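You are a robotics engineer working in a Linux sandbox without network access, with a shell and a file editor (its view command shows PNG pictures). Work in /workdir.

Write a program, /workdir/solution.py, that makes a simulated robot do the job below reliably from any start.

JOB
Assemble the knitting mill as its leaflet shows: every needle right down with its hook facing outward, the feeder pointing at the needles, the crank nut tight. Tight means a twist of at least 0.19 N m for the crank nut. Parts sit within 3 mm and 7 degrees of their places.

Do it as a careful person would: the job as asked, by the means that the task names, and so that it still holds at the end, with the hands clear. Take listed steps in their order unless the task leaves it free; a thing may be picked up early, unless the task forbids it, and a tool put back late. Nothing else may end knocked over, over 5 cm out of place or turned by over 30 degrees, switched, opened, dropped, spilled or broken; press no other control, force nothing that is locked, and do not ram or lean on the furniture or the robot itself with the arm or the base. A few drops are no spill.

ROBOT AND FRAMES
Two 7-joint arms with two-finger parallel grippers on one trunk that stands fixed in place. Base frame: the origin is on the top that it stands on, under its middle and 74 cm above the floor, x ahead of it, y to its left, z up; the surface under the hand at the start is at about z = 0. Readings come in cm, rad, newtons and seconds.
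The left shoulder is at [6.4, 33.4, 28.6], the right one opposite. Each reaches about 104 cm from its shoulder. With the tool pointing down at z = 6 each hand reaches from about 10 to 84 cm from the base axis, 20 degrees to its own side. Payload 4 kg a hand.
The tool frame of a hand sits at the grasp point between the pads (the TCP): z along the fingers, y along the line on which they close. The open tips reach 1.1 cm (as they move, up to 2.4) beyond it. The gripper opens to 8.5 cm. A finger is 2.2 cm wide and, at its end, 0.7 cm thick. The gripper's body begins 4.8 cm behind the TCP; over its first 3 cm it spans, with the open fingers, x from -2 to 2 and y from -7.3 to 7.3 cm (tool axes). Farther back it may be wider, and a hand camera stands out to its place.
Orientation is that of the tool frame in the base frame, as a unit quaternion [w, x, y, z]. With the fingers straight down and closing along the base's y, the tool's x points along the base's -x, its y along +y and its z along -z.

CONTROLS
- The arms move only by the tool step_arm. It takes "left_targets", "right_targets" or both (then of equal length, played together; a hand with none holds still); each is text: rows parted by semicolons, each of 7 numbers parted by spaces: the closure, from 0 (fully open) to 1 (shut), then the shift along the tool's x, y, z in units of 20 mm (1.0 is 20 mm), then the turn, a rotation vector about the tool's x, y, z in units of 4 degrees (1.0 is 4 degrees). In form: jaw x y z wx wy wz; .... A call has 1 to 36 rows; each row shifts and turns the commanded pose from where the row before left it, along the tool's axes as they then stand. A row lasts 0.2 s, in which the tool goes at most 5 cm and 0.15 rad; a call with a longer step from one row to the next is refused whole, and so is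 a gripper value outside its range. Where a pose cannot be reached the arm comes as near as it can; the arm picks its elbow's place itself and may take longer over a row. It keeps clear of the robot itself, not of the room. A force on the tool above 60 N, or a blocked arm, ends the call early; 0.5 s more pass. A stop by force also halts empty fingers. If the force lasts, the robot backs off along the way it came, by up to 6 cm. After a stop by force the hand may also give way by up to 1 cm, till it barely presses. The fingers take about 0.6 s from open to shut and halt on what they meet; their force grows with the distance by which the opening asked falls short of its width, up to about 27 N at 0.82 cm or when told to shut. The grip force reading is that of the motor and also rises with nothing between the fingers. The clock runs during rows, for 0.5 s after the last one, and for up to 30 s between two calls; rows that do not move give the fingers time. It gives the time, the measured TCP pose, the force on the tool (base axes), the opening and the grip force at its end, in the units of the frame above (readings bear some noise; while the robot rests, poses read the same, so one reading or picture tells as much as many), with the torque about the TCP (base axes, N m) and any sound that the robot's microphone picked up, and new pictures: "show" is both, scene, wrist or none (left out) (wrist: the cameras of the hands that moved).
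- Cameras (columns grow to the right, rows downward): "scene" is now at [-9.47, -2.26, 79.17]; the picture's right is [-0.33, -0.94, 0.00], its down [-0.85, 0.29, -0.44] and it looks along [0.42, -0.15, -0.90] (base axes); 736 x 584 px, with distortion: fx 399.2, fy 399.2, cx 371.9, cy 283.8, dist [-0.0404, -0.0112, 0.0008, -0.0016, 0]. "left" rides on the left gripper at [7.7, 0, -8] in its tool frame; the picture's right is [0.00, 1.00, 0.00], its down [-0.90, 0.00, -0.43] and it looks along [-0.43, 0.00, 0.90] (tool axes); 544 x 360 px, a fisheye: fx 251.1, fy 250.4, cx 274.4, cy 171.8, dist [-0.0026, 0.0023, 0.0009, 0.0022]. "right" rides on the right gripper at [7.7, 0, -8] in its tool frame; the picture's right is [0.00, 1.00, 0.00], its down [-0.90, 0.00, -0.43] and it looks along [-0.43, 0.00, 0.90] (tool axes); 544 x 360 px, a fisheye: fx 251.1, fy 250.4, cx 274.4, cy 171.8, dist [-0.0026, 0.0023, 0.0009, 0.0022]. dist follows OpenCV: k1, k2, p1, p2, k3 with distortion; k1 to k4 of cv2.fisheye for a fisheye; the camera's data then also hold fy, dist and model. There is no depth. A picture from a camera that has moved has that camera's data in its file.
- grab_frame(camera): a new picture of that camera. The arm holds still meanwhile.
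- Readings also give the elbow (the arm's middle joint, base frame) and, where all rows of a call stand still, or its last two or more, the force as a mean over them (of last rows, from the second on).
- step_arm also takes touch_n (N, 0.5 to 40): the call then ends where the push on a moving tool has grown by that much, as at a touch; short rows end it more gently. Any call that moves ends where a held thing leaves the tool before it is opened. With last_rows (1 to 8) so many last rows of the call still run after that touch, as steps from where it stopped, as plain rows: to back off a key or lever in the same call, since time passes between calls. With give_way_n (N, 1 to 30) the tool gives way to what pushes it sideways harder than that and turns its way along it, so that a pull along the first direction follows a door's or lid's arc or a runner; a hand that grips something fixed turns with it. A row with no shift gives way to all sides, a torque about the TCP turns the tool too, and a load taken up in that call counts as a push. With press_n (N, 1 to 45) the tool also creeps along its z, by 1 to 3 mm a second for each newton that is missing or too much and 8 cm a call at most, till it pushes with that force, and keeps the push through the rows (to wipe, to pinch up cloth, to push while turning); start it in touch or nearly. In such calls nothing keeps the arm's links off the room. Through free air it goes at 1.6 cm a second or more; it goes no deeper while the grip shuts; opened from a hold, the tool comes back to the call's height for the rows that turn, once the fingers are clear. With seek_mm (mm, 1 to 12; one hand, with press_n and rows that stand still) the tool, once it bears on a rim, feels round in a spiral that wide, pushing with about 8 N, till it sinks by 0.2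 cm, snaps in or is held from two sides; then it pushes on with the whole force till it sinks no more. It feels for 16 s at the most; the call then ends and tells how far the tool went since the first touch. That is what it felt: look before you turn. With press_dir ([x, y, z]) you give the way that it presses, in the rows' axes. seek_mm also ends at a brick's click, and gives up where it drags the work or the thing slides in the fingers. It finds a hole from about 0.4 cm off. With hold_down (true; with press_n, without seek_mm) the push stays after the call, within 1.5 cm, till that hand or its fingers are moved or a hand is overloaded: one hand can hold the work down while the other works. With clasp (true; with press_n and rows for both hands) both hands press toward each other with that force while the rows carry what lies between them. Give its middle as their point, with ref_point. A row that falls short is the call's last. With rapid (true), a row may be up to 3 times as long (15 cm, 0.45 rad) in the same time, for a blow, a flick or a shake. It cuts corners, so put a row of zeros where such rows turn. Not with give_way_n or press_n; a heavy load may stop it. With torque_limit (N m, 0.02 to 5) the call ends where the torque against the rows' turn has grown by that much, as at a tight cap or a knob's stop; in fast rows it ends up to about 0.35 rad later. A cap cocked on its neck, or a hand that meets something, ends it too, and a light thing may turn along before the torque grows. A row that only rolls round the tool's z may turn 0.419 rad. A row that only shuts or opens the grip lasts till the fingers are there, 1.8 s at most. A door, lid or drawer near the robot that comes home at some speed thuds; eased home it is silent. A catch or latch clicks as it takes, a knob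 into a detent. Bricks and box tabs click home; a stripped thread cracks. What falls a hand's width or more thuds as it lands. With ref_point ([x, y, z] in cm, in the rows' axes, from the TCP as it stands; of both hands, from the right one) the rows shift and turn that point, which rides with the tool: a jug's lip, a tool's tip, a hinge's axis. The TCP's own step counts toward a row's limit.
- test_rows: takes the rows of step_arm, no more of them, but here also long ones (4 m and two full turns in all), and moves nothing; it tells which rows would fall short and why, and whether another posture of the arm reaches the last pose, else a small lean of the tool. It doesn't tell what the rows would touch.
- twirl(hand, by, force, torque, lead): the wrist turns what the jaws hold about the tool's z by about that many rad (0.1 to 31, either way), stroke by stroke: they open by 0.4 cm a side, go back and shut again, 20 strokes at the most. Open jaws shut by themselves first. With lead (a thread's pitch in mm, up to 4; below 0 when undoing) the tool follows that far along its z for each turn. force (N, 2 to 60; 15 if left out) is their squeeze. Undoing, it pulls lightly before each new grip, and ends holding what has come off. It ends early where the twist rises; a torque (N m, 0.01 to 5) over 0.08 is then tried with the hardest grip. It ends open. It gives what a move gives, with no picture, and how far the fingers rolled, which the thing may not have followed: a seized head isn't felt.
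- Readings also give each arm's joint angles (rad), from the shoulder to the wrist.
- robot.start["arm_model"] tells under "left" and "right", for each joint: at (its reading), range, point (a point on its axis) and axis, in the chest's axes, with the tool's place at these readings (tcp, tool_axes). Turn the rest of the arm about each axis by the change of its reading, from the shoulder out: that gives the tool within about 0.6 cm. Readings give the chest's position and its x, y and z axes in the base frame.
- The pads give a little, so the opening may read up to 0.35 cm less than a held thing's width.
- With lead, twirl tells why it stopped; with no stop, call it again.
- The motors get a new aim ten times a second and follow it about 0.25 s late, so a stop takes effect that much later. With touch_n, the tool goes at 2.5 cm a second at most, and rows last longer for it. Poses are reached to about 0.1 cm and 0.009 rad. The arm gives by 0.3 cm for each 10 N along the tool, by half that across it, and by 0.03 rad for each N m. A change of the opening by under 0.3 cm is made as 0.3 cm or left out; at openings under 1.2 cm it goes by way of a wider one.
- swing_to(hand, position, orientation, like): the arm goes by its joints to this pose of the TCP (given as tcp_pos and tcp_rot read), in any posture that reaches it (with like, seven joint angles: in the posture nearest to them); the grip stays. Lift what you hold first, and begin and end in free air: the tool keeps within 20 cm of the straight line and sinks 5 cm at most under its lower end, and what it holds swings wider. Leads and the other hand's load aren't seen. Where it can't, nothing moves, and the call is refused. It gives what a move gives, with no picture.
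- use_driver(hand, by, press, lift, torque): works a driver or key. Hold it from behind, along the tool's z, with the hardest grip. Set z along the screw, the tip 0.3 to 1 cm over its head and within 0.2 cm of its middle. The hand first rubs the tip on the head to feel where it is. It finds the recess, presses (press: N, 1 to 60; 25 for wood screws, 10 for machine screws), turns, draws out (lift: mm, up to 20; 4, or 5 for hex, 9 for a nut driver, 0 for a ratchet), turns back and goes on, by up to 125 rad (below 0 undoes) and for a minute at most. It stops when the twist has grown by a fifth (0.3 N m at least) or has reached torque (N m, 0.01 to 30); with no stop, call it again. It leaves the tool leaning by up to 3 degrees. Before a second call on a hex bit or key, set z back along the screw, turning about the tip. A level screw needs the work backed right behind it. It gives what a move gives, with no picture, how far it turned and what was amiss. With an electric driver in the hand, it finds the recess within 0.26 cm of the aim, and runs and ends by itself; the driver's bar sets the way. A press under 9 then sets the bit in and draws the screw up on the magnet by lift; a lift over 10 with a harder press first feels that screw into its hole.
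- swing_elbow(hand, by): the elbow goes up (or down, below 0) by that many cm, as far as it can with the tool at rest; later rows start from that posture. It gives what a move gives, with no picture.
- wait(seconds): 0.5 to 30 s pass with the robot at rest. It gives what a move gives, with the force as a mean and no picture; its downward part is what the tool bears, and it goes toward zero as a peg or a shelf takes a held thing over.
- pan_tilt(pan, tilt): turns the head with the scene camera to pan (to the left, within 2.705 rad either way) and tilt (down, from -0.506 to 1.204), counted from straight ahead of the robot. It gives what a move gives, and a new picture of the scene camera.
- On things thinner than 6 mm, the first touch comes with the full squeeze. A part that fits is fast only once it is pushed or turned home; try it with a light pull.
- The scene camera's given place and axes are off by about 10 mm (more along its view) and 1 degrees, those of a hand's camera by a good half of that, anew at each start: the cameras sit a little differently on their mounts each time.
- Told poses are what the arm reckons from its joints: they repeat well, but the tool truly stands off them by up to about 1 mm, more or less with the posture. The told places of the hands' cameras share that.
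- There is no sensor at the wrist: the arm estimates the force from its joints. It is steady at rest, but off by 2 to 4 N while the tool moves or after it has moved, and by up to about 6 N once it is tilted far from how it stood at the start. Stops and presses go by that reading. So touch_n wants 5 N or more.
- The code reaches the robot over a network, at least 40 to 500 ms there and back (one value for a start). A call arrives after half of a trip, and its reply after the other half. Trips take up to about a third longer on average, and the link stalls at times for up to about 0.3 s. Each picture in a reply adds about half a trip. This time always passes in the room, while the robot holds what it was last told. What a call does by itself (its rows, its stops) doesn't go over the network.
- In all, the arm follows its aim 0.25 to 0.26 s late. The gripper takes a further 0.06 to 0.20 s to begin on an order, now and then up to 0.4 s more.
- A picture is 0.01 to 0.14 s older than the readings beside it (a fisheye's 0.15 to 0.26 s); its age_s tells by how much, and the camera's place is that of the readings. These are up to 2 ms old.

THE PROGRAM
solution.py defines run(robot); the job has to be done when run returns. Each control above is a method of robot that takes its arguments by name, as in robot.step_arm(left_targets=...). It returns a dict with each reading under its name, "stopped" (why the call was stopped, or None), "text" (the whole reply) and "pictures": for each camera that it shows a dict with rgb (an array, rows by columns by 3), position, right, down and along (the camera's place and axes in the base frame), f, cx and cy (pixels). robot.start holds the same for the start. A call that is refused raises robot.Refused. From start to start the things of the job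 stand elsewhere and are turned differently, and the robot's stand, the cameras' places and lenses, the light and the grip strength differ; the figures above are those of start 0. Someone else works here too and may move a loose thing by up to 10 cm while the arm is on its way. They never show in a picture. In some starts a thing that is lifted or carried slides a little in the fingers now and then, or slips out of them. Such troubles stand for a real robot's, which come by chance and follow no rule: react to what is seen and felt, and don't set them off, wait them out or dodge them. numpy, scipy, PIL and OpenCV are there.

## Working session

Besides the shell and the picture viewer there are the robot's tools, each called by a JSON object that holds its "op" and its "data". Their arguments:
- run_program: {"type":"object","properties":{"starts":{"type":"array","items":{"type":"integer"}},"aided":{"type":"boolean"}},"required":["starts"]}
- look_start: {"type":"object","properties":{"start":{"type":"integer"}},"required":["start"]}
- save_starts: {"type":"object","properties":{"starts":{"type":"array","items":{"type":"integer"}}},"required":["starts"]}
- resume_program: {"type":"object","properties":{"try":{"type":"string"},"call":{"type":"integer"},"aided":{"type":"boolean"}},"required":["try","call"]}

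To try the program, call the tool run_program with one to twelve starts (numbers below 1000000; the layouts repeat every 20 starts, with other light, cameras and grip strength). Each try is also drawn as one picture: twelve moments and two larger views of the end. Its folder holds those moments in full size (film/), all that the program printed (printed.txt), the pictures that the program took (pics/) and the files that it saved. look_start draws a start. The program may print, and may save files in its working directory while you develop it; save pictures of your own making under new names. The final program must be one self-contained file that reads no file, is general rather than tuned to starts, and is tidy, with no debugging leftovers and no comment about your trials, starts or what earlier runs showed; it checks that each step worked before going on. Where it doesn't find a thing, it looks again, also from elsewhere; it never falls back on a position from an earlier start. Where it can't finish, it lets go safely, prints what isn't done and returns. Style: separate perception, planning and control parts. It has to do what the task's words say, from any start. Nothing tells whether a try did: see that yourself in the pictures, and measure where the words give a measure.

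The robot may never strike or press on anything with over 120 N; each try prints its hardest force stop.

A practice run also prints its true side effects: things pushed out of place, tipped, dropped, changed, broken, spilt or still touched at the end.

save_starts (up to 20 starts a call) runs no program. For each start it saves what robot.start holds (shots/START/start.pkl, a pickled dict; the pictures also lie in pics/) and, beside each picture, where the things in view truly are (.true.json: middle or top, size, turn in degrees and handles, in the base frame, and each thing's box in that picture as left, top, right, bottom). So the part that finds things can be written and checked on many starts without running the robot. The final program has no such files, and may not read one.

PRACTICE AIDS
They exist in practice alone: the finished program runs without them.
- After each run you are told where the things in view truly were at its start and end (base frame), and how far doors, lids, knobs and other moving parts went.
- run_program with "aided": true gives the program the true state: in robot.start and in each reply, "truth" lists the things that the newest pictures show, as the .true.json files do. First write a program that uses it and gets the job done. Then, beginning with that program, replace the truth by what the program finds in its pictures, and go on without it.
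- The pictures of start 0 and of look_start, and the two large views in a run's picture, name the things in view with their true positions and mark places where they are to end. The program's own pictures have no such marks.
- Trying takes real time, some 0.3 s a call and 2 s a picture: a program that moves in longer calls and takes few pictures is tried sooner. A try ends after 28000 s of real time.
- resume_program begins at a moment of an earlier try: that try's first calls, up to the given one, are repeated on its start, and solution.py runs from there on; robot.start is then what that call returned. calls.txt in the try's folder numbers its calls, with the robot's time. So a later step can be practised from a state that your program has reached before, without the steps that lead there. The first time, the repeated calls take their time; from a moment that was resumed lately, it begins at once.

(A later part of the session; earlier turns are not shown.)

```bash
cd /workdir && cat src/a_geometry.py src/b_kit.py
```

```text
"""Assembles the knitting mill in the leaflet's order: cam ring, needle cylinder, crank, crank
nut, twelve needles, feeder mast, yarn feeder.

Parts are found by their colour and then measured by fitting their edges in the hand cameras'
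pictures. A held part and its seat are measured in one picture, so that the arm's own errors drop
out; the last centimetres go by touch. Each step is checked before the next one begins.
"""
import re
from collections import Counter, namedtuple
from contextlib import suppress
from copy import copy
from functools import cached_property, lru_cache
from itertools import chain, combinations, product

import cv2
import numpy as np
from scipy.ndimage import gaussian_filter1d
from scipy.optimize import least_squares
from scipy.spatial.transform import Rotation

# ======================================================================================
# Geometry. Lengths are in cm, angles in degrees, poses are 4 x 4 matrices.
# ======================================================================================

UP = np.array([0.0, 0.0, 1.0])


def pose(position=(0, 0, 0), yaw=0.0):
    c, s = np.cos(np.radians(yaw)), np.sin(np.radians(yaw))
    x, y, z = position
    return np.array([[c, -s, 0, x], [s, c, 0, y], [0, 0, 1, z], [0, 0, 0, 1.0]])


def shift(x=0.0, y=0.0, z=0.0):
    return pose((x, y, z))


def raised(frame, by):
    return shift(z=by) @ frame


def twist(step):
    """The pose given by a shift (three numbers) and a rotation vector (three more)."""
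    result = np.eye(4)
    result[:3, :3] = cv2.Rodrigues(np.radians(np.asarray(step[3:6], float)))[0]
    result[:3, 3] = step[:3]
    return result


def turn(x=0.0, y=0.0, z=0.0):
    return twist([0, 0, 0, x, y, z])


def untwist(frame):
    return np.r_[frame[:3, 3], np.degrees(Rotation.from_matrix(frame[:3, :3]).as_rotvec())]


def inverse(frame):
    result = np.eye(4)
    result[:3, :3] = frame[:3, :3].T
    result[:3, 3] = -frame[:3, :3].T @ frame[:3, 3]
    return result


def apply(frame, points):
    return np.asarray(points, float) @ frame[:3, :3].T + frame[:3, 3]


def from_axes(axes, position):
    """The pose with these three, not quite square, axes."""
    left, _, right = np.linalg.svd(np.array(axes, float).T)
    result = pose(position)
    result[:3, :3] = left @ right
    return result


def yaw_of(frame):
    return np.degrees(np.arctan2(frame[1, 0] - frame[0, 1], frame[0, 0] + frame[1, 1]))


def tilt_of(frame):
    return np.degrees(np.arccos(np.clip(frame[2, 2], -1, 1)))


def wrap(angle, period=360.0):
    return (angle + period / 2) % period - period / 2


def unit(vectors):
    vectors = np.asarray(vectors, float)
    return vectors / np.maximum(np.linalg.norm(vectors, axis=-1, keepdims=True), 1e-12)


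def distance(a, b):
    return float(np.linalg.norm(a[:3, 3] - b[:3, 3]))


def angle_between(a, b):
    return float(np.linalg.norm(untwist(inverse(a) @ b)[3:]))


def at_height(xy, z):
    return np.c_[xy, np.broadcast_to(z, len(xy))]


class Circle:
    def __init__(self, radius, centre=(0, 0)):
        self.radius, self.centre = radius, np.array(centre, float)

    def depth(self, xy):
        """How far points lie inside the outline."""
        return self.radius - np.linalg.norm(xy - self.centre, axis=-1)

    def points_at(self, angles):
        normals = np.c_[np.cos(angles), np.sin(angles)]
        return self.centre + self.radius * normals, normals

    def samples(self, spacing):
        """Points on the outline and their outward normals."""
        count = max(8, int(round(2 * np.pi * self.radius / spacing / 4)) * 4)
        return self.points_at((np.arange(count) + 0.5) * 2 * np.pi / count)

    def contour(self, spacing):
        return self.samples(spacing)[0]

    def flanks(self, eye):
        """Where the outline's wall ends as seen from an eye."""
        away = eye[:2] - self.centre
        span = np.arccos(min(1.0, self.radius / max(np.linalg.norm(away), 1e-6)))
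        return self.points_at(np.arctan2(away[1], away[0]) + np.array([-span, span]))[0]


class Polygon:
    """A convex outline, counterclockwise."""

    def __init__(self, corners):
        self.corners = np.array(corners, float)
        self.sides = np.roll(self.corners, -1, 0) - self.corners
        self.lengths = np.linalg.norm(self.sides, axis=1)
        self.normals = unit(self.sides[:, ::-1] * [1, -1])
        self.offsets = (self.normals * self.corners).sum(1)
        self.centre = self.corners.mean(0)
        self.radius = np.linalg.norm(self.corners - self.centre, axis=1).max()

    def depth(self, xy):
        return (self.offsets - xy @ self.normals.T).min(-1)

    def samples(self, spacing):
        counts = np.maximum(2, np.round(self.lengths / spacing)).astype(int)
        spare = np.minimum(0.33, 0.8 * spacing / self.lengths)
        along = np.concatenate([np.linspace(s, 1 - s, n) for s, n in zip(spare, counts)])
        side = np.repeat(np.arange(len(counts)), counts)
        return self.corners[side] + along[:, None] * self.sides[side], self.normals[side]

    def contour(self, spacing):
        return np.vstack([self.corners, self.samples(spacing)[0]])

    def flanks(self, eye):
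        facing = self.normals @ eye[:2] > self.offsets
        return self.corners[facing != np.roll(facing, 1)]


def rectangle(length, width, centre=(0, 0), yaw=0.0):
    corners = np.array([[-1, -1], [1, -1], [1, 1], [-1, 1]]) * [length / 2, width / 2]
    return Polygon(corners @ pose(yaw=yaw)[:2, :2].T + centre)


def square(side, centre=(0, 0)):
    return rectangle(side, side, centre)


class Prism:
    """An outline drawn up from one height to another, with holes right through. A blunt one stands
    for a rounded shape that shows no edges."""

    def __init__(self, outline, bottom, top, holes=(), blunt=False):
        self.outline, self.bottom, self.top = outline, bottom, top
        self.holes, self.blunt = holes, blunt

    def depth(self, points):
        """How far points lie inside; outside it is negative and no more than the true gap."""
        depth = np.minimum(points[..., 2] - self.bottom, self.top - points[..., 2])
        depth = np.minimum(depth, self.outline.depth(points[..., :2]))
        for hole in self.holes:
            depth = np.minimum(depth, -hole.depth(points[..., :2]))
        return depth

    def hides(self, points, eye, margin):
        """Whether the lines of sight from the points to the eye come within a margin of it."""
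        sight = eye - points
        slope = np.where(np.abs(sight[:, 2]) < 1e-9, 1e-9, sight[:, 2])
        levels = np.array([[self.bottom - margin], [self.top + margin]])
        slab = np.sort((levels - points[:, 2]) / slope, axis=0)
        flat = np.maximum((sight[:, :2] ** 2).sum(1), 1e-9)
        offset = self.outline.centre - points[:, :2]
        nearest = (offset * sight[:, :2]).sum(1) / flat
        chord = nearest ** 2 - ((offset ** 2).sum(1) - (self.outline.radius + 0.3) ** 2) / flat
        half = np.sqrt(np.maximum(chord, 0))
        first = np.maximum(np.maximum(slab[0], nearest - half), 0)
        last = np.minimum(np.minimum(slab[1], nearest + half), 1)
        crossing = first < last
        hidden = np.zeros(len(points), bool)
        if crossing.any():
            steps = np.linspace(first[crossing], last[crossing], 18)[1:-1, :, None]
            trail = points[crossing] + steps * sight[crossing]
            hidden[crossing] = (self.depth(trail) > -margin).any(0)
        return hidden

    def edges(self, eye, spacing):
        """Points on the rims and flanks that an eye can tell apart, and their directions."""
        height = self.top - self.bottom
        for outline, outward in [(self.outline, 1)] + [(hole, -1) for hole in self.holes]:
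            xy, normals = outline.samples(spacing)
            along = at_height(normals[:, ::-1] * [-1, 1], 0)
            for z, upward in ((self.top, 1), (self.bottom, -1)):
                points = at_height(xy, z)
                wall = outward * height * (unit(eye - points)[:, :2] * normals).sum(1) / spacing
                distinct = (wall > 0.7) | ((wall < 0.1) & (upward * (eye[2] - z) > 0))
                yield points[distinct], along[distinct]
        for xy in self.outline.flanks(eye):
            sight = unit(eye - [*xy, self.bottom + height / 2])
            count = int(height * np.hypot(sight[0], sight[1]) / spacing)
            levels = np.linspace(self.bottom, self.top, count + 1)[1:-1]
            yield at_height(np.tile(xy, (len(levels), 1)), levels), np.tile(UP, (len(levels), 1))

    def surface(self, spacing):
        """Points on its walls."""
        xy = np.vstack([outline.contour(spacing) for outline in (self.outline, *self.holes)])
        levels = np.linspace(self.bottom, self.top, 2 + int((self.top - self.bottom) / spacing))
        return np.vstack([at_height(xy, z) for z in levels])


# ======================================================================================
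# The kit. A part's frame lies on its underside, with z up as the part stands in the mill.
# ======================================================================================

Pinch = namedtuple("Pinch", "frame width bite effort")
Body = namedtuple("Body", "part place")
DOWN = turn(y=180)


def pinch(point, closing, width, bite, effort=0.0):
    """Where the pads take a part from above: the middle of their contact, the direction in which
    they close, the part's width there, how far the tips reach past, and how unwelcome it is."""
    return Pinch(pose(point, closing - 90) @ DOWN, width, bite, effort)


def wall_pinches(radius, z, width, bite):
    return [pinch(apply(turn(z=angle), [radius, 0, z]), angle, width, bite)
            for angle in range(0, 360, 30)]


def side_pinches(points, closing, width, bite, effort=0.0, rolls=(90, -90)):
    """Pinches on a part that has fallen on one of its sides. They close across its z, or, with a
    closing of 90, along it."""
    frames = [pose(point, roll) @ turn(y=90) @ turn(z=closing) @ DOWN
              for point, roll in product(points, rolls)]
    return [Pinch(frame, width, bite, effort) for frame in frames]


def rod_pinches(levels, thickness, width, effort=0.0):
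    """Pinches across a lying rod, with the fingertips just clear of what it lies on."""
    points = [(0, 0, z) for z in levels]
    return (side_pinches(points, 0, width, thickness / 2 - 0.1, effort)
            + side_pinches(points, 0, thickness, width / 2 - 0.1, effort, (0, 180)))


class Part:
    """A rigid shape. Marks are outlines seen on it, each with its height, and lines are further
    straight edges; period is the turn about z after which it looks the same. Spare pinches will
    do to move it but not to fit it; righting ones are for when it has fallen over."""

    def __init__(self, name, solids, marks=(), lines=(), colour=None, period=360, pinches=(),
                 spare=(), righting=(), grain=0.6):
        self.name, self.solids, self.colour = name, solids, colour
        self.marks, self.lines = marks, np.array(lines, float)
        self.period, self.pinches, self.spare, self.righting = period, pinches, spare, righting
        self.cloud = np.vstack([solid.surface(grain) for solid in solids])
        self.middle = (self.cloud.min(0) + self.cloud.max(0)) / 2
        self.radius = np.linalg.norm(self.cloud - self.middle, axis=1).max()

    @cached_property
    def bulk(self):
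        """Points spread through its first solid."""
        wall = self.solids[0].surface(self.radius)
        ticks = np.linspace(wall.min(0), wall.max(0), 12)[1:-1].T
        points = np.array(list(product(*ticks)))
        return points[self.solids[0].depth(points) > 0.1]

    def resting(self, place, floor):
        """The place moved up or down until the part just touches a floor."""
        return raised(place, floor - apply(place, self.cloud)[:, 2].min())

    def depth(self, points):
        return np.max([solid.depth(points) for solid in self.solids], axis=0)

    def hides(self, points, eye, margin):
        sight = unit(eye - points)
        near = np.linalg.norm(np.cross(self.middle - points, sight), axis=1) < self.radius + 0.3
        hidden = np.zeros(len(points), bool)
        if near.any():
            hidden[near] = np.any([s.hides(points[near], eye, margin) for s in self.solids], axis=0)
        return hidden

    def edges(self, eye, spacing):
        found = [edge for solid in self.solids if not solid.blunt
                 for edge in solid.edges(eye, spacing)]
        for outline, z in self.marks:
            xy, normals = outline.samples(spacing)
            found.append((at_height(xy, z), at_height(normals[:, ::-1] * [-1, 1], 0)))
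        for start, end in self.lines:
            count = 1 + int(np.linalg.norm(end - start) / spacing)
            found.append((np.linspace(start, end, count + 2)[1:-1], [unit(end - start)] * count))
        return [np.vstack(column) for column in zip(*found)]


def gap(first, second, enough=4.0):
    """The room between two bodies, negative where they overlap."""
    middles = [apply(place, part.middle) for part, place in (first, second)]
    if np.linalg.norm(middles[0] - middles[1]) > first.part.radius + second.part.radius + enough:
        return enough
    for (part, place), (other, where) in ((first, second), (second, first)):
        points = apply(inverse(where) @ place, part.cloud)
        points = points[((points - other.middle) ** 2).sum(1) < (other.radius + enough) ** 2]
        if len(points):
            enough = min(enough, -other.depth(points).max())
    return enough


def room(bodies, obstacles):
    return min((gap(body, obstacle) for body, obstacle in product(bodies, obstacles)), default=4.0)


BOARD_TOP = 1.1
BASE_HEIGHT = 3.2
SLOT_ANGLES = range(0, 360, 30)
SLOTS = [turn(z=angle) @ shift(4.81, 0, 2.1) for angle in SLOT_ANGLES]
RACK_HOLES = [pose((x, y, 0), -90) for x in (-6.75, -2.25, 2.25, 6.75) for y in (-5, 0, 5)]

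# The base's frame lies on its top, in the middle of the disc, with the mast's socket toward +y.
SOCKET, SHAFT = (0, 9.19), (0, -12.78)
PEG = pose((0, 0, 8.5), -90)  # the feeder's place, from the mast's foot
BASE = Part("base", [Prism(rectangle(14, 26.4, (0, -2.39)), -BASE_HEIGHT, 0, blunt=True),
                     Prism(rectangle(14.85, 27.03, (0, -2.39)), -2.0, -0.32),
                     Prism(Circle(5.78), 0.1, 0.42),
                     Prism(square(5.19), 0.42, 2.18),
                     Prism(square(4.4), 2.18, 2.44, blunt=True),
                     Prism(square(2.35, SOCKET), 0, 1.8, [square(1.31, SOCKET)]),
                     Prism(Circle(0.88, SHAFT), 0, 0.84),
                     Prism(square(1.0, SHAFT), 0.84, 1.85),
                     Prism(Circle(0.3, SHAFT), 1.85, 3.35)],
            marks=[(Circle(1.99), 2.44)], colour="cream", grain=0.8)
RING = Part("cam ring", [Prism(Circle(6.8), 0, 2.62, [Circle(5.86)])],
            colour="teal", period=0, pinches=wall_pinches(6.28, 1.8, 1.0, 0.85))
CYLINDER = Part("needle cylinder", [Prism(Circle(5.66), 0, 5.6, [Circle(3.89)]),
                                    Prism(Circle(4.7), 0, 2.0, [square(5.34)])],
                marks=[(rectangle(0.97, 0.67, slot[:2, 3], yaw_of(slot)), 5.6) for slot in SLOTS],
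                colour="pink", period=90, pinches=wall_pinches(4.71, 4.4, 1.97, 1.2))
TUBE = Part("tube", [CYLINDER.solids[0], Prism(Circle(4.7), 0, 2.0, blunt=True)], period=0)
CRANK = Part("crank", [Prism(rectangle(6.39, 2.13, (2.04, 0)), 0, 1.2, [square(1.14)]),
                       Prism(Circle(0.77, (4.48, 0)), 1.5, 4.0)],
             colour="teal", pinches=[pinch((0.2, 0, 0.75), 90, 2.18, 0.45)],
             spare=[pinch((2.0, 0, 0.75), 90, 2.18, 0.45), pinch((2.04, 0, 0.75), 0, 6.39, 0.45),
                    *(pinch((4.48, 0, 3.0), angle, 1.55, 1.0) for angle in range(0, 180, 45)),
                    *side_pinches([(0.5, 0, 0.6), (2.0, 0, 0.6)], 90, 1.2, 0.5)],
             righting=side_pinches([(2.04, 0, 0.6)], 0, 6.39, 0.7))
NUT = Part("crank nut", [Prism(Circle(1.25), 0, 1.2, [Circle(0.34)])], colour="brass", period=0,
           pinches=[pinch((0, 0, 0.8), angle, 2.4, 0.42) for angle in range(0, 180, 30)],
           spare=side_pinches([(0, 0, 0.6)], 90, 1.2, 0.5),
           righting=side_pinches([(0, 0, 0.6)], 0, 2.4, 0.7))
NEEDLE = Part("needle", [Prism(rectangle(0.9, 0.6), 0.12, 7.7),
                         Prism(rectangle(0.66, 0.36), 0, 7.8, blunt=True)], grain=0.5,
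              pinches=[pinch((0, 0, 6.3), 90, 0.6, 1.4), pinch((0, 0, 6.6), 0, 0.9, 1.2, 2.0)],
              spare=[*rod_pinches((2.6, 5.0), 0.6, 0.9, 0.5), *rod_pinches((1.2, 6.4), 0.6, 0.9, 2),
                     *side_pinches([(x, 0, 3.9) for x in (0, -0.7, 0.7)], 90, 7.8, 0.2, 6),
                     *side_pinches([(0, y, 3.9) for y in (-0.7, 0.7)], 90, 7.8, 0.35, 6, (0, 180))],
              righting=rod_pinches((3.7,), 0.6, 0.9))
# A needle's hook is a notch in its +x side.
NOTCH = [(0.45, 5.7), (-0.05, 6.3), (-0.05, 7.0), (0.25, 7.0), (0.25, 6.7), (0.45, 6.7)]
HOOK = Part("hook", [Prism(rectangle(0.4, 0.6, (-0.25, 0)), 0, 7.5, blunt=True),
                     Prism(rectangle(0.9, 0.6), 0, 5.7, blunt=True),
                     Prism(rectangle(0.9, 0.6), 7.0, 7.6, blunt=True)],
            lines=[[(x, y, z) for x, z in ends] for ends in zip(NOTCH, NOTCH[1:])
                   for y in (-0.3, 0.3)] + [[(x, -0.3, z), (x, 0.3, z)] for x, z in NOTCH])
MAST = Part("feeder mast", [Prism(square(1.21), 0.12, 8.5), Prism(square(0.81), 8.5, 9.6),
                            Prism(square(0.5), 0, 9.8, blunt=True)], period=90,
            pinches=[pinch((0, 0, 7.0), angle, 1.2, 1.5) for angle in (0, 90)],
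            spare=rod_pinches((1.5, 3.0, 6.0, 7.5), 1.2, 1.2, 1),
            righting=rod_pinches((4.9,), 1.2, 1.2))
FEEDER = Part("yarn feeder", [Prism(Polygon([(-1.07, -1.07), (1.05, -1.07), (3.16, -0.37),
                                             (3.16, 0.37), (1.05, 1.07), (-1.07, 1.07)]),
                                    0, 1.2, [square(0.92), Circle(0.24, (2.4, 0))])],
              colour="red", pinches=[pinch((0, 0, 0.75), 90, 2.18, 0.45)],
              spare=[pinch((1.05, 0, 0.75), 0, 4.23, 0.45),
                     *side_pinches([(0.5, 0, 0.6)], 90, 1.2, 0.5)],
              righting=side_pinches([(1.05, 0, 0.6)], 0, 4.23, 0.7))
RACK = Part("needle rack", [Prism(rectangle(17.48, 13.97), 0, 1.95)], colour="wood", period=180,
            grain=1.0)
HOLDER = Part("mast holder", [Prism(square(2.38), 0, 1.8)])
MAST_IN_HOLDER = Part(HOLDER.name, HOLDER.solids + MAST.solids, colour="wood", period=90)
RODS = (NEEDLE, MAST)

# The base stands between stops on a board, and the leaflet leans back behind the board. The bounds
# are the two walls and the shelf with its lamp and brackets. All this is in the base's frame.
BOARD = Part("board", [Prism(rectangle(34, 80.6, (1.8, -3.2)), -4.3, -BASE_HEIGHT)], grain=4)
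STOPS = Part("stops", [Prism(square(3.4, (x, y)), -BASE_HEIGHT, -2.0)
                       for x in (-6.7, 6.7) for y in (-15.1, 10.3)], grain=1.0)
TABLE = Part("table", [Prism(rectangle(80, 120), -8, -4.3)], grain=10)
UNSEEN = Part("things not yet seen", [Prism(rectangle(46, 84, (-3, -3)), -4, 7)], grain=10)
LEAFLET = Part("leaflet", [Prism(rectangle(6, 52, (3, 0)), 0, 33)], grain=4)
LEAFLET_PLACE = shift(20.8, -6, -4.3) @ turn(y=23)
BOUNDS = Part("bounds", [Prism(rectangle(10, 130, (44, 0)), -5, 90),
                         Prism(rectangle(100, 10, (0, -64)), -5, 90),
                         Prism(rectangle(30, 160, (33, 10)), 63.5, 110),
                         Prism(rectangle(20, 160, (32, 10)), 61, 64),
                         Prism(rectangle(10, 160, (39, 10)), 51, 62)], grain=15)

# The robot's own columns, in its frame.
TRUNK = Part("trunk", [Prism(Circle(5.0, (6, side * 33)), 0, 20) for side in (1, -1)]
             + [Prism(Circle(7.0, (6, side * 33)), 20, 35) for side in (1, -1)]
             + [Prism(rectangle(22, 9, (-2, 0)), 0, 16), Prism(square(12, (-5, 0)), 16, 85)],
             grain=2)
# Wrist and camera, in the tool frame.
WRIST = Part("wrist", [Prism(Circle(4.7), -36, -9), Prism(rectangle(17, 5, (2, 0)), -12.5, -7.3)],
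             grain=1.5)
WIDE_OPEN = 8.5


def tip_reach(opening):
    """How far the fingertips reach beyond the TCP."""
    return np.sqrt(5.75 ** 2 - (opening / 2 - 0.57) ** 2) - 3.3


@lru_cache(maxsize=None)
def fingers(opening):
    """The fingers and their links in the tool frame."""
    tip, inner = tip_reach(opening), opening / 2
    solids = [Prism(rectangle(4, 2 * min(inner + 4.6, 7.3)), -4.8, max(tip - 5.8, -4.7)),
              Prism(rectangle(4, 12.4 + 0.26 * opening), -10, -4.8)]
    steps = ((2.2, 0.7, 0.9, 0), (2.2, 1.2, 3.9, 0.9), (2.8, 3.1, 6.0, 3.9))
    for side, (width, thickness, back, front) in product((1, -1), steps):
        outline = rectangle(width, thickness, (0, side * (inner + thickness / 2)))
        solids.append(Prism(outline, tip - back, tip - front))
    return Part("fingers", solids, grain=0.8)


def hand(tool, opening):
    return [Body(fingers(round(min(opening, WIDE_OPEN), 1)), tool), Body(WRIST, tool)]


def link(start, end):
    """An arm's link between two joints."""
    along = unit(end - start)
    across = unit(np.cross(along, [1.0, 0.1, 0.0]))
    part = Part("link", [Prism(Circle(6.0), -4, np.linalg.norm(end - start) + 4)], grain=4)
    return Body(part, from_axes([across, np.cross(along, across), along], start))
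```

```bash
cd /workdir && sed -n 1,330p src/c_perception.py
```

```text
# ======================================================================================
# Perception
# ======================================================================================

Fit = namedtuple("Fit", "place quality count")

# Hue from, hue to, least and greatest saturation, least brightness.
COLOURS = {"teal": (162, 200, 0.34, 1.0, 0.07), "pink": (322, 358, 0.2, 0.8, 0.12),
           "red": (356, 375, 0.46, 1.0, 0.15), "brass": (30, 58, 0.5, 1.0, 0.13),
           "wood": (24, 52, 0.2, 0.55, 0.14), "cream": (0, 360, 0.0, 0.24, 0.68)}
CREAM = np.array([1.05, 1.015, 0.935])

# How high above the board a rod may stand: on it, on the rack, on the base or in the cylinder.
FOOTINGS = (0, 1.95, BASE_HEIGHT, BASE_HEIGHT + 2.7)

# How far a fit may go from its guess: along x, y, z in cm, about x, y, z in degrees.
FREE = (1.0, 1.0, 1.0, 8.0, 8.0, 15.0)
LEVEL = (1.0, 1.0, 0.3, 0.02, 0.02, 15.0)
FLAT = (1.0, 1.0, 0.01, 0.02, 0.02, 15.0)
UNROLLED = (1.0, 1.0, 1.0, 8.0, 8.0, 0.3)
SNUG = (0.1, 0.1, 0.03, 0.3, 0.3, 1.0)
FIRM = (0.03, 0.03, 0.01, 0.2, 0.2, 0.2)


def told_camera(picture):
    return from_axes([picture[key] for key in ("right", "down", "along")], picture["position"])


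def unhidden(points, eye, bodies, margin=-0.03):
    """Which points an eye can see past the bodies."""
    shown = np.ones(len(points), bool)
    for part, place in bodies:
        back = inverse(place)
        shown[shown] = ~part.hides(apply(back, points[shown]), apply(back, eye), margin)
    return shown


def buried(points, bodies, depth=0.0):
    """The share of the points that lie so deep inside any of the bodies."""
    return np.any([part.depth(apply(inverse(place), points)) > depth for part, place in bodies],
                  axis=0).mean()


class View:
    """A picture with its camera's pose and, for a hand camera, the fingers in front of it."""

    def __init__(self, picture, camera, own_fingers=None, gains=1.0):
        self.picture, self.camera, self.fingers, self.gains = picture, camera, own_fingers, gains
        self.rgb = np.ascontiguousarray(picture["rgb"], np.float32) / 255
        self.light = self.rgb ** 2.2
        self.fisheye = picture["model"] == "fisheye"
        self.focal = np.array([picture["f"], picture["fy"]])
        self.centre = np.array([picture["cx"], picture["cy"]])

    @property
    def tool(self):
        return self.fingers.place

    @property
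    def eye(self):
        return self.camera[:3, 3]

    def scale(self, point):
        """Pixels to the cm at a point."""
        return self.focal[0] / np.linalg.norm(point - self.eye)

    def project(self, points):
        local, k = apply(inverse(self.camera), points), self.picture["dist"]
        if self.fisheye:
            off_axis = np.maximum(np.linalg.norm(local[..., :2], axis=-1, keepdims=True), 1e-9)
            angle = np.arctan2(off_axis, local[..., 2:])
            flat = local[..., :2] / off_axis * angle * np.polyval([*k[::-1], 1], angle ** 2)
        else:
            flat = local[..., :2] / np.maximum(local[..., 2:], 1e-6)
            spread = np.minimum((flat ** 2).sum(-1, keepdims=True), 2)
            flat = flat * np.polyval([k[4], k[1], k[0], 1], spread)
        return self.centre + self.focal * flat

    def gradients(self, points):
        """How the points' pixels change as they move along x, y and z."""
        moved = np.stack([self.project(points + step) for step in np.eye(3) / 100], -1)
        return (moved - self.project(points)[..., None]) * 100

    def ray(self, pixels):
        flat = (np.asarray(pixels) - self.centre) / self.focal
        angle = np.maximum(np.linalg.norm(flat, axis=-1, keepdims=True), 1e-9)
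        forward = angle / np.tan(angle) if self.fisheye else np.ones_like(angle)
        return unit(np.concatenate([flat, forward], -1)) @ self.camera[:3, :3].T

    def meet(self, pixels, z):
        """Where the rays of pixels come down to a height."""
        ray = self.ray(pixels)
        return self.eye + ray * (z - self.eye[2]) / ray[..., 2:]

    def shows(self, points, bodies):
        """Which points lie in the picture with none of the bodies, nor the hand, in front."""
        pixels = self.project(points)
        shown = np.all((pixels > 8) & (pixels < np.array(self.rgb.shape[1::-1]) - 9), axis=1)
        shown &= np.linalg.norm((pixels - self.centre) / self.focal, axis=1) < 1.03
        if self.fingers:
            shown[shown] = unhidden(points[shown], self.eye, [self.fingers], 0.12)
        shown[shown] = unhidden(points[shown], self.eye, bodies)
        return shown

    def edges(self, part, place, others):
        """The visible edges of a part: points in its frame and their directions."""
        spacing = 3.5 / self.scale(apply(place, part.middle))
        local, along = part.edges(apply(inverse(place), self.eye), spacing)
        shown = self.shows(apply(place, local), [Body(part, place), *others])
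        return local[shown], along[shown]

    def normals(self, place, local, along):
        """The pixels of edge points and the directions across the edges there."""
        pixels = self.project(apply(place, local))
        ahead = self.project(apply(place, local + along / 100))
        return pixels, unit(ahead - pixels)[:, ::-1] * [1, -1]

    @cached_property
    def hsv(self):
        balanced = self.rgb * np.float32(self.gains)
        return cv2.cvtColor(cv2.GaussianBlur(balanced, (0, 0), 0.6), cv2.COLOR_RGB2HSV)

    def sample(self, image, points, bodies):
        """An image's values at those of the points that show."""
        columns, rows = np.round(self.project(points[self.shows(points, bodies)])).astype(int).T
        return image[rows, columns]

    def mask(self, colour, strictness):
        first, last, least, greatest, darkest = COLOURS[colour]
        hue, saturation, value = cv2.split(self.hsv)
        if colour == "cream":
            darkest *= strictness * np.percentile(value, 99)
        return (((hue - first) % 360 <= last - first) & (saturation >= strictness * least)
                & (saturation <= greatest) & (value > darkest))

    def patches(self, colour):
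        """The middles and areas of a colour's patches, cut out more and less strictly."""
        for strictness in (1.0, 0.7, 1.3):
            mask = self.mask(colour, strictness).astype(np.uint8)
            mask = cv2.morphologyEx(mask, cv2.MORPH_CLOSE, np.ones((3, 3)))
            _, _, stats, middles = cv2.connectedComponentsWithStats(mask)
            yield from zip(middles[1:], stats[1:, cv2.CC_STAT_AREA])

    @cached_property
    def structure(self):
        soft = cv2.GaussianBlur(self.rgb, (0, 0), 0.9)
        across, down = (cv2.Sobel(soft, -1, *order) / 8 for order in ((1, 0), (0, 1)))
        return np.dstack([term.sum(2) for term in (across * across, across * down, down * down)])

    def edginess(self, pixels, normals):
        """From 0 to 1, how much the picture looks like edges with these normals at the pixels."""
        xx, xy, yy = cv2.split(cv2.remap(self.structure, pixels.astype(np.float32), None,
                                         cv2.INTER_LINEAR))
        x, y = normals.T.astype(np.float32)
        across = np.maximum(xx * x * x + 2 * xy * x * y + yy * y * y, 0)
        strength = np.maximum(np.sqrt(across) - 1.5 * np.sqrt(np.maximum(xx + yy - across, 0)), 0)
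        return strength / (strength + 0.025)

    def pulls(self, place, local, along, reach):
        """Those edge points that have an edge in the picture nearby, how far off it lies, and how
        their moving along x, y and z would close the gap."""
        pixels, normals = self.normals(place, local, along)
        offsets = self.edge_offsets(pixels, normals, reach)
        seen = np.isfinite(offsets)
        points = apply(place, local[seen])
        return points, offsets[seen], np.einsum("ni,nij->nj", normals[seen], self.gradients(points))

    def edge_offsets(self, pixels, normals, reach):
        """How far along their normals the picture's edges lie from the pixels (nan for none).
        Only in linear light does the steepest place lie on the true edge."""
        steps = np.arange(-reach - 1.5, reach + 1.51, 0.25)
        line = pixels[:, None] + steps[None, :, None] * normals[:, None]
        aside = 0.7 * normals[:, None, ::-1] * [1, -1]
        profile = sum(cv2.remap(self.light, (line + side).astype(np.float32), None, cv2.INTER_CUBIC)
                      for side in (aside, -aside)) / 2
        slope = 4 * np.linalg.norm(gaussian_filter1d(profile, 2.4, 1, 1, mode="nearest"), axis=2)
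        contrast = slope / np.sqrt(np.maximum(profile.mean(2), 0) + 0.01)
        before, middle, after = slope[:, :-2], slope[:, 1:-1], slope[:, 2:]
        peaks = (middle >= after) & (middle > before) & (contrast[:, 1:-1] > 0.022)
        nearness = np.exp(-0.5 * (steps[1:-1] / reach) ** 2) * (np.abs(steps[1:-1]) <= reach)
        merit = peaks * np.sqrt(contrast[:, 1:-1]) * nearness
        best = np.arange(len(pixels)), merit.argmax(1)
        bend = np.minimum(before[best] - 2 * middle[best] + after[best], -1e-9)
        offsets = steps[1:-1][best[1]] + 0.125 * (before[best] - after[best]) / bend
        return np.where(merit[best] > 0, offsets, np.nan)


def fit(views, part, guess, others, slack=FLAT, axes=None, focus=None, reaches=(4, 2.5, 1.5, 1.5)):
    """Moves a part until its edges lie on those in the pictures. The slack is given along and
    about axes, by default the robot's at the part's middle. Edges near a focus count most. The
    quality is the share of the visible edge points that then lie on an edge."""
    axes = pose(apply(guess, part.middle)) if axes is None else axes
    stiffness = np.diag((0.8 / np.array(slack)) ** 2)
    step, place = np.zeros(6), guess
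    for round_, reach in enumerate(reaches):
        if round_ in (0, 2):
            edges = [(view, *view.edges(part, place, others)) for view in views]
        count = sum(len(local) for _, local, _ in edges)
        if count < 6:
            return Fit(guess, 0.0, count)
        pulls = [view.pulls(place, local, along, reach) for view, local, along in edges
                 if len(local)]
        points, offsets, pull = map(np.concatenate, zip(*pulls))
        pull = pull @ axes[:3, :3]
        slopes = np.c_[pull, np.radians(np.cross(apply(inverse(axes), points), pull))]
        weights = 1 if focus is None else 1 / (1 + ((points - focus) ** 2).sum(1) / 16)
        change = np.zeros(6)
        for scale in np.geomspace(reach, reach / 4, 8):
            weighted = slopes.T * weights / (1 + ((offsets - slopes @ change) / scale) ** 2)
            change = np.linalg.solve(weighted @ slopes + stiffness,
                                     weighted @ offsets - stiffness @ step)
        step = step + change
        place = axes @ twist(step) @ inverse(axes) @ guess
    return Fit(place, np.sum(np.abs(offsets - slopes @ change) < 0.7) / count, count)


def best_match(views, part, places, others, offsets):
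    """Of these places, each moved by any of the offsets, the one that best matches the edges in
    the pictures, and its score."""
    best = places[0], 0.0
    for place in places:
        scores, count = np.zeros(len(offsets)), 5
        for view in views:
            local, along = view.edges(part, place, others)
            if len(local) >= 6:
                sparse = slice(None, None, 1 + len(local) // 200)
                pixels, normals = view.normals(place, local[sparse], along[sparse])
                moves = view.gradients(apply(place, local[sparse])).reshape(-1, 3)
                spots = pixels + (offsets @ moves.T).reshape(len(offsets), -1, 2)
                scores, count = scores + view.edginess(spots, normals).sum(1), count + len(pixels)
        if scores.max() / count > best[1]:
            best = pose(offsets[scores.argmax()]) @ place, scores.max() / count
    return best


def search(views, part, places, others, radius):
    """The best match on a level, within a radius of one of these places."""
    scale = views[0].scale(apply(places[0], part.middle))
    ticks = np.linspace(-radius, radius, 2 * int(np.ceil(radius * scale / 1.6)) + 1)
    grid = [xy for xy in product(ticks, ticks) if np.hypot(*xy) <= radius * 1.01]
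    return best_match(views, part, places, others, at_height(grid, 0))


def swivelled(part, place, rotation):
    """A place turned about the part's middle."""
    middle = apply(place, part.middle)
    return pose(middle) @ rotation @ pose(-middle) @ place


def spun(part, place, yaws):
    return [swivelled(part, place, turn(z=yaw)) for yaw in yaws]


def upright(place):
    return place[2, 2] > 0.7


def yaws_to_try(view, part, place):
    period = max(part.period, 1) if upright(place) else 360
    step = np.degrees(3.5 / (part.radius * view.scale(apply(place, part.middle))))
    return wrap(np.arange(0, period, np.clip(step, 3, 15)), period)


def colour_share(view, part, place, others):
    """The share of the part's visible bulk that has its colour in the picture."""
    eye = apply(inverse(place), view.eye)
    hidden = [solid.hides(part.bulk, eye, -0.03) for solid in part.solids[1:] if solid.top > 5]
    points = apply(place, part.bulk[~np.any(hidden, axis=0)] if hidden else part.bulk)
    coloured = view.sample(view.mask(part.colour, 0.8), points, others)
    return coloured.sum() / max(len(coloured), 1)


def white_balance(views, base):
    """The gains for a camera's colours that make the base's top look cream."""
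    points = apply(base, [(x, y, 0) for x in (-6, -4, 4, 6) for y in (-14, -12, -10, -8, 8, 10)])
    colours = np.vstack([view.sample(view.rgb, points, []) for view in views])
    colours = colours[(colours.min(1) > 0.3) & (colours.max(1) < 0.96)]
    if len(colours) < 8:
        return 1.0
    return np.median(CREAM * colours.mean(1, keepdims=True) / colours, axis=0)


class Scene:
    """Where the base and the other things are believed to be."""

    def __init__(self):
        self.base = None
        self.things = {}

    def fixtures(self):
        if self.base is None:
            return {}
        fixed = {part.name: Body(part, self.base) for part in (TABLE, BOARD, STOPS, BASE)}
        return {**fixed, LEAFLET.name: Body(LEAFLET, self.base @ LEAFLET_PLACE)}

    def __getitem__(self, name):
        return {**self.fixtures(), **self.things}[name]

    def note(self, name, part, place):
        """Takes in a new measurement. If the board has been shifted, all on it went along."""
        if part is not BASE:
            self.things[name] = Body(part, place)
            return
        if self.base is not None and distance(self.base, place) > 0.6:
            moved = place @ inverse(self.base)
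            self.things = {key: Body(body.part, moved @ body.place)
                           for key, body in self.things.items()}
        self.base = place

    def bodies(self, *without):
        known = {**self.fixtures(), **self.things}
        return [body for name, body in known.items() if name not in without]

    def screens(self, *without):
        """The bodies that can hide something from a camera."""
        return self.bodies(TABLE.name, BOARD.name, *without)

    def admits(self, point, eye):
        """Whether a point is over the table, and not a picture on the leaflet."""
        if self.base is None:
            return True
        return (TABLE.solids[0].outline.depth(apply(inverse(self.base), point)[:2]) > 0
                and unhidden(point[None], eye, [self[LEAFLET.name]])[0])

    def settled(self, part, place):
        """A part's place once it is laid flat on what is under it."""
        axis = np.abs(place[2, :3]).argmax()
        upward = place[:3, axis] * np.sign(place[2, axis])
        place = swivelled(part, place, turn(*np.degrees(np.cross(upward, UP))))
        return part.resting(place, self.floor(apply(place, part.bulk.mean(0)), part.name))
```

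```bash
cd /workdir && sed -n 330,640p src/c_perception.py
```

```text
        return part.resting(place, self.floor(apply(place, part.bulk.mean(0)), part.name))

    def floor(self, point, *without):
        """The height of the flat top under a point."""
        tops = [place[2, 3] + part.solids[0].top for part, place in self.bodies(*without)
                if part is TABLE or part in (BOARD, BASE, RACK, CRANK) and upright(place)
                and part.solids[0].outline.depth(apply(inverse(place), point)[:2]) > 0]
        return max(tops, default=BOARD_TOP)


def leans(place):
    return np.abs(place[2, :3]).max() < np.cos(np.radians(4))


def merit(found):
    return found.quality * found.count / (found.count + 10)


def guesses(view, part, scene):
    """Rough places for a part, from the patches of its colour that have about its size."""
    core = part.bulk.mean(0)
    rise = core[2] - part.cloud[:, 2].min()
    places = []
    for pixel, area in view.patches(part.colour):
        if area < 12 or view.ray(pixel)[2] > -0.3:
            continue
        floors = {scene.floor(view.meet(pixel, z + rise), part.name) for z in (BOARD_TOP, 4, 6)}
        for middle in (view.meet(pixel, floor + rise) for floor in floors):
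            guess = pose(middle - core)
            outline = cv2.convexHull(view.project(apply(guess, part.bulk)).astype(np.float32))
            if (0.12 < area / cv2.contourArea(outline) < 2.8 and scene.admits(middle, view.eye)
                    and all(distance(guess, place) > 0.5 + part.radius / 8 for place in places)):
                places.append(guess)
    return places


def squared(views, place, others, slack):
    """Fits the cylinder. Its slots repeat every 30 degrees, its square hole only every 90."""
    place = fit(views, CYLINDER, place, others, slack).place
    return max((fit(views, CYLINDER, place @ turn(z=yaw), others, slack, reaches=(1.5,))
                for yaw in (0, 30, -30)), key=merit)


def measure_round(view, part, guess, others, radius):
    """Fits the ring or the cylinder, which may lean on something: first the rims, then the turn."""
    rims = TUBE if part is CYLINDER else part
    tilts = [turn(z=heading) @ turn(x=tilt) @ turn(z=-heading)
             for tilt, step in ((0, 360), (9, 45), (18, 30)) for heading in range(0, 360, step)]
    starts = [search([view], rims, [swivelled(part, guess, tilt)], others, radius) for tilt in tilts]
    starts.sort(key=lambda start: -start[1])
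    found = max((fit([view], rims, place, others, FREE, reaches=(6, 4, 2.5, 1.5, 1.5))
                 for place, _ in starts[:4]), key=merit)
    if part is CYLINDER:
        turns = [found.place @ turn(z=yaw) for yaw in range(0, 30, 2)]
        found = squared([view], search([view], part, turns, others, 0.2)[0], others, FREE)
    return found


def measure(view, part, guess, others, radius):
    """Fits a part that lies within a radius of the guess, turned any way."""
    if part in (RING, CYLINDER):
        return measure_round(view, part, guess, others, radius)
    guess, _ = search([view], part, spun(part, guess, yaws_to_try(view, part, guess)), others, radius)
    return fit([view], part, guess, others, LEVEL)


def find(view, part, scene, fallen=False):
    """All places in the picture where the part may be, the best first."""
    others = scene.screens(part.name)
    places = guesses(view, part, scene)
    if fallen and part.righting:
        places += [scene.settled(part, swivelled(part, place, side))
                   for place in places for side in (turn(x=90), turn(x=-90))]
    fits = [measure(view, part, place, others, 0.8 + 0.25 * part.radius) for place in places]
    return sorted((found for found in fits if found.quality > 0.3
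                   and colour_share(view, part, found.place, others) > 0.4
                   and buried(apply(found.place, part.bulk), others) < 0.5
                   and room([Body(part, found.place)], others) > -0.45),
                  key=merit, reverse=True)


def track(view, scene, name, radius, others=(), focus=None):
    """Fits a known thing again near where it was."""
    part, guess = scene[name]
    others = [*scene.screens(name), *others]
    guess, _ = search([view], part, [guess], others, radius)
    return fit([view], part, guess, others, FLAT, focus=focus)


def refit(views, scene, part, guess, others):
    """Fits a loose part near a guess. It is taken to lie flat unless it clearly leans."""
    yaws = (0, -3, 3, -6, 6) if part.period or not upright(guess) else (0,)
    fits = []
    for place, slack in ((scene.settled(part, guess), FLAT), (guess, FREE)):
        place, _ = search(views, part, spun(part, place, yaws), others, 1.0)
        if part is CYLINDER:
            fits.append(squared(views, place, others, slack))
        elif part in RODS and slack is FREE and not upright(place):
            fits.append(fit(views, part, place, others, UNROLLED, place @ pose(part.middle)))
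        else:
            fits.append(fit(views, part, place, others, slack))
    flat, free = fits
    differs = leans(free.place) or distance(free.place, flat.place) > 0.6
    return free if differs and free.quality > flat.quality + 0.05 else flat


def blanked(view, scene):
    """A view in which the edges of the known bodies, and the foot of the base, do not count."""
    unknown = np.ones(view.rgb.shape[:2], np.float32)
    for body in [*scene.screens(), Body(BASE, raised(scene.base, -1))]:
        local, _ = view.edges(*body, [other for other in scene.screens() if other.part is not body.part])
        for pixel in np.round(view.project(apply(body.place, local))).astype(int):
            cv2.circle(unknown, pixel, 2, 0, -1)
    view = copy(view)
    view.structure = view.structure * unknown[..., None]
    return view


def streaks(view, scene):
    """The straight edges in a picture that lie over the board, as the rays to their ends."""
    grey = cv2.GaussianBlur(np.uint8(255 * view.rgb.min(2)), (0, 0), 0.6)
    ends = cv2.createLineSegmentDetector(scale=1.0).detect(grey)[0].reshape(-1, 2, 2)
    lines = ends[:, 1] - ends[:, 0]
    clarity = view.edginess(np.linspace(ends[:, 0], ends[:, 1], 7), unit(lines[:, ::-1] * [1, -1]))
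    below = view.meet(ends.mean(1), BOARD_TOP)
    inside = BOARD.solids[0].outline.depth(apply(inverse(scene.base), below)[:, :2]) > 1
    return view.ray(ends[(np.linalg.norm(lines, axis=1) > 9) & ((clarity > 0).mean(0) > 0.4)
                         & inside & view.shows(below, [])])


def cuts(eye, rays, other_eye, other_rays):
    """Where the end rays of each streak in one picture meet the plane of each in another."""
    normals = np.cross(other_rays[:, 0], other_rays[:, 1])
    reach = (normals @ (other_eye - eye))[:, None] / np.einsum("ikx,jx->ijk", rays, normals)
    return eye + reach[..., None] * rays[:, None]


def struts(views, scene, length):
    """Unexplained straight edges in space, up to a length, the clearest first. Each is given by
    its middle, its direction and the length that shows."""
    sets = [(view.eye, streaks(view, scene)) for view in views]
    ends = np.vstack([np.concatenate([cuts(*a, *b), cuts(*b, *a).swapaxes(0, 1)], 2)
                      .reshape(-1, 4, 3) for a, b in combinations(sets, 2)])
    along = unit(ends[:, 1] - ends[:, 0])
    marks = np.einsum("nkx,nx->nk", ends - ends[:, :1], along)
    spans = np.ptp(marks, axis=1)
    shared = np.abs(marks[:, 1::2] - marks[:, ::2]).sum(1) - spans
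    middles = ends[:, 0] + along * (marks.min(1) + spans / 2)[:, None]
    found = []
    for index in np.flatnonzero((spans < length + 1) & (shared > 0.8) & (middles[:, 2] < 12)):
        trail = middles[index] + np.outer(np.linspace(-0.45, 0.45, 9), spans[index] * along[index])
        if buried(trail, scene.bodies(), 0.3) < 0.5:
            lines = [view.normals(pose(), trail, along[index]) for view in views]
            clarity = sum(view.edginess(pixels[None], normals).mean()
                          for view, (pixels, normals) in zip(views, lines))
            found.append((-clarity * np.sqrt(shared[index]), index))
    return [(middles[index], along[index], spans[index]) for _, index in sorted(found)]


def rolls(place):
    """The turns about its length that are worth trying for a rod. Unless it stands on end, it
    rests on a face."""
    step = 30 if abs(place[2, 2]) > 0.95 else 90
    return [place @ turn(z=roll) for roll in range(0, 180, step)]


def lying_matches(views, part, scene):
    """Rough places for a rod along the clearest struts, each with its score."""
    length, tried = 2 * part.middle[2], []
    for middle, along, span in struts(views, scene, length):
        if len(tried) < 30 and not any(
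                np.abs(apply(inverse(axes), middle) / (0.8, 0.8, 3)).max() < 1
                and abs(along @ axes[:3, 2]) > 0.97 for axes in tried):
            across = unit(np.cross(along, UP))
            axes = from_axes([across, np.cross(along, across), along], middle)
            slide, ticks = abs(length - span) / 2 + 0.4, np.linspace(-0.6, 0.6, 7)
            offsets = np.array(list(product(ticks, ticks, np.arange(-slide, slide, 0.3))))
            tried.append(axes)
            yield best_match(views, part, rolls(axes @ pose(-part.middle)), scene.screens(),
                             offsets @ axes[:3, :3].T)


def standing_matches(views, part, scene, point):
    """The same for a rod that has dropped straight down near a point and stayed upright."""
    for x, y, z in product((-3, 0, 3), (-3, 0, 3), FOOTINGS):
        place = pose((point[0] + x, point[1] + y, BOARD_TOP + z))
        if room([Body(part, place)], scene.bodies()) < 1.5:
            yield search(views, part, spun(part, place, range(0, 180, 45)), scene.screens(), 2.1)


def judged(views, scene, part, found):
    """A rod's fit with its quality judged anew. The rod has to rest on something, and its edges
    have to stop where it ends."""
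    here, *beyond = (best_match(views, part, [found.place @ shift(z=z)], scene.screens(),
                                np.zeros((1, 3)))[1] for z in part.middle[2] * np.array([0, 2, -2]))
    possible = (found.count > 60 and buried(apply(found.place, part.bulk), scene.bodies()) < 0.5
                and room([Body(part, found.place)], scene.bodies()) < 0.5)
    return found._replace(quality=possible * (here - max(beyond) / 2))


def find_strays(views, part, scene, point):
    """Places near a point where a part that has been dropped may be, the best first."""
    if part in RODS:
        views, fits = [blanked(view, scene) for view in views], []
        for matches in (lying_matches(views, part, scene),
                        standing_matches(views, part, scene, point)):
            fits += [judged(views, scene, part, refit(views, scene, part, guess, scene.screens()))
                     for guess, _ in sorted(matches, key=lambda match: -match[1])[:7]]
    else:
        fits = [refit(views, scene, part, found.place, scene.screens())
                for view in views for found in find(view, part, scene, fallen=True)[:3]]
    places = []
    for found in sorted(fits, key=merit, reverse=True):
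        middle = apply(found.place, part.middle)
        if merit(found) > 0.24 and all(np.linalg.norm(middle - apply(place, part.middle)) > 2
                                       for place in places):
            places.append(found.place)
    return places


def confirm(views, scene, part, guess):
    """The place of a stray part from close pictures, or None if it is not there. A needle's hook
    or the mast's peg tells which way round a rod is."""
    others = scene.screens()
    if part not in RODS:
        found = refit(views, scene, part, guess, others)
        return found.place if merit(found) > 0.45 else None
    found = max((refit(views, scene, part, way, others) for way in rolls(guess)), key=merit)
    if merit(judged([blanked(view, scene) for view in views], scene, part, found)) < 0.25:
        return None
    ways = [found.place @ pose(part.middle) @ way @ pose(-part.middle)
            for way in (turn(), turn(x=180), turn(y=180), turn(z=180))]
    telling, slide = (HOOK, 0.2) if part is NEEDLE else (MAST, 1.5)
    offsets = np.outer(np.arange(-slide, slide + 0.01, 0.1), found.place[:3, 2])
    return refit(views, scene, part, best_match(views, telling, ways, others, offsets)[0],
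                 others).place


def seated(view, scene, name):
    """Whether the picture shows a part in the place where it was put."""
    part, place = scene[name]
    found = fit([view], part, place, scene.screens(name), (0.1, 0.1, 0.5, 2, 2, 3), place)
    miss = found.place[:3, 3] - place[:3, 3]
    return found.quality > 0.4 and np.linalg.norm(miss[:2]) < 0.3 and miss[2] < 0.6


def sag(view, scene):
    """How far the feeder is from its place because the mast leans in its socket."""
    mast, others = scene[MAST.name].place, scene.screens(FEEDER.name, MAST.name)
    foot = track(view, scene, BASE.name, 0.4, focus=mast[:3, 3]).place @ shift(*SOCKET)
    slack = (0.03, 0.03, 0.02, 3, 3, 3)
    fits = [fit([view], FEEDER, foot @ turn(x=lean) @ PEG, others, slack, foot)
            for lean in (0, 1.5, 3)]
    return (max(fits, key=merit).place - foot @ PEG)[:3, 3] * [1, 1, 0]


def held(view, load, contact):
    """The place of the part between the fingers, or None. It may have slid down or along the pads,
    or pivoted on them. Of a rod, the camera can tell only how it stands across the pads."""
    part, axes, place = load.part, view.tool @ contact, view.tool @ load.place
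    if part in RODS:
        found = fit([view], part, place, [], (0.01, 0.05, 0.01, 0.7, 0.05, 0.3), axes)
        return found.place if merit(found) > 0.25 else place

    def scored(along, down, angle):
        slack = (0.1, 0.05, 0.05, 0.7, 1.0, 5.0 if part in (RING, CYLINDER) else 1.0)
        guess = raised(axes @ shift(x=along) @ turn(y=angle) @ inverse(axes) @ place, -down)
        found = fit([view], part, guess, [], slack, axes)
        return found.quality - 0.05 * np.hypot(along, down) - 0.005 * abs(angle), found.place

    quality, unmoved = scored(0, 0, 0)
    if quality >= 0.8:
        return unmoved
    slips = product((0, -0.3, 0.3, -0.6, 0.6), (0, 0.2, 0.4, 0.6, 0.9), (0, -4, 4, -8, 8))
    choices = [(quality + 0.12, unmoved), *(scored(*slip) for slip in slips)]
    quality, place = max(choices, key=lambda choice: choice[0])
    return place if quality > 0.4 else None


def sight_base(view, guess):
    """Fits the base in the picture of a camera that is only roughly known."""
    starts = [search([view], BASE, spun(BASE, raised(guess, rise), (0, -3, 3)), [], 3.5)[0]
              for rise in (0, -1, 1)]
    fits, reaches = [], (7, 4, 2.5, 1.5, 1.5)
    for place in starts:
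        for _ in range(2):
            found = fit([view], BASE, place, [Body(STOPS, place)], FREE, reaches=reaches)
            place = found.place
        fits.append(found)
    return max(fits, key=merit)


def camera_mount(views, sightings, mount):
    """Where a camera sits on its hand, and where the base stands, from fits of the base in views
    with the hand turned in different ways. The base's known height fixes the camera's."""
    relative = [inverse(view.camera) @ place for view, place in zip(views, sightings)]

    def unpack(x):
        return mount @ twist(x[:6]), pose((x[6], x[7], BOARD_TOP + BASE_HEIGHT), x[8])

    def misfit(x):
        new_mount, base = unpack(x)
        errors = [untwist(inverse(base) @ view.tool @ new_mount @ seen) / ([0.04] * 3 + [0.25] * 3)
                  for view, seen in zip(views, relative)]
        return np.r_[np.ravel(errors), x[:6] / ([0.6] * 3 + [0.7] * 3)]

    first = [0] * 6 + [*sightings[0][:2, 3], yaw_of(sightings[0])]
    result = least_squares(misfit, first, loss="soft_l1")
    return *unpack(result.x), np.abs(result.fun).max()
```

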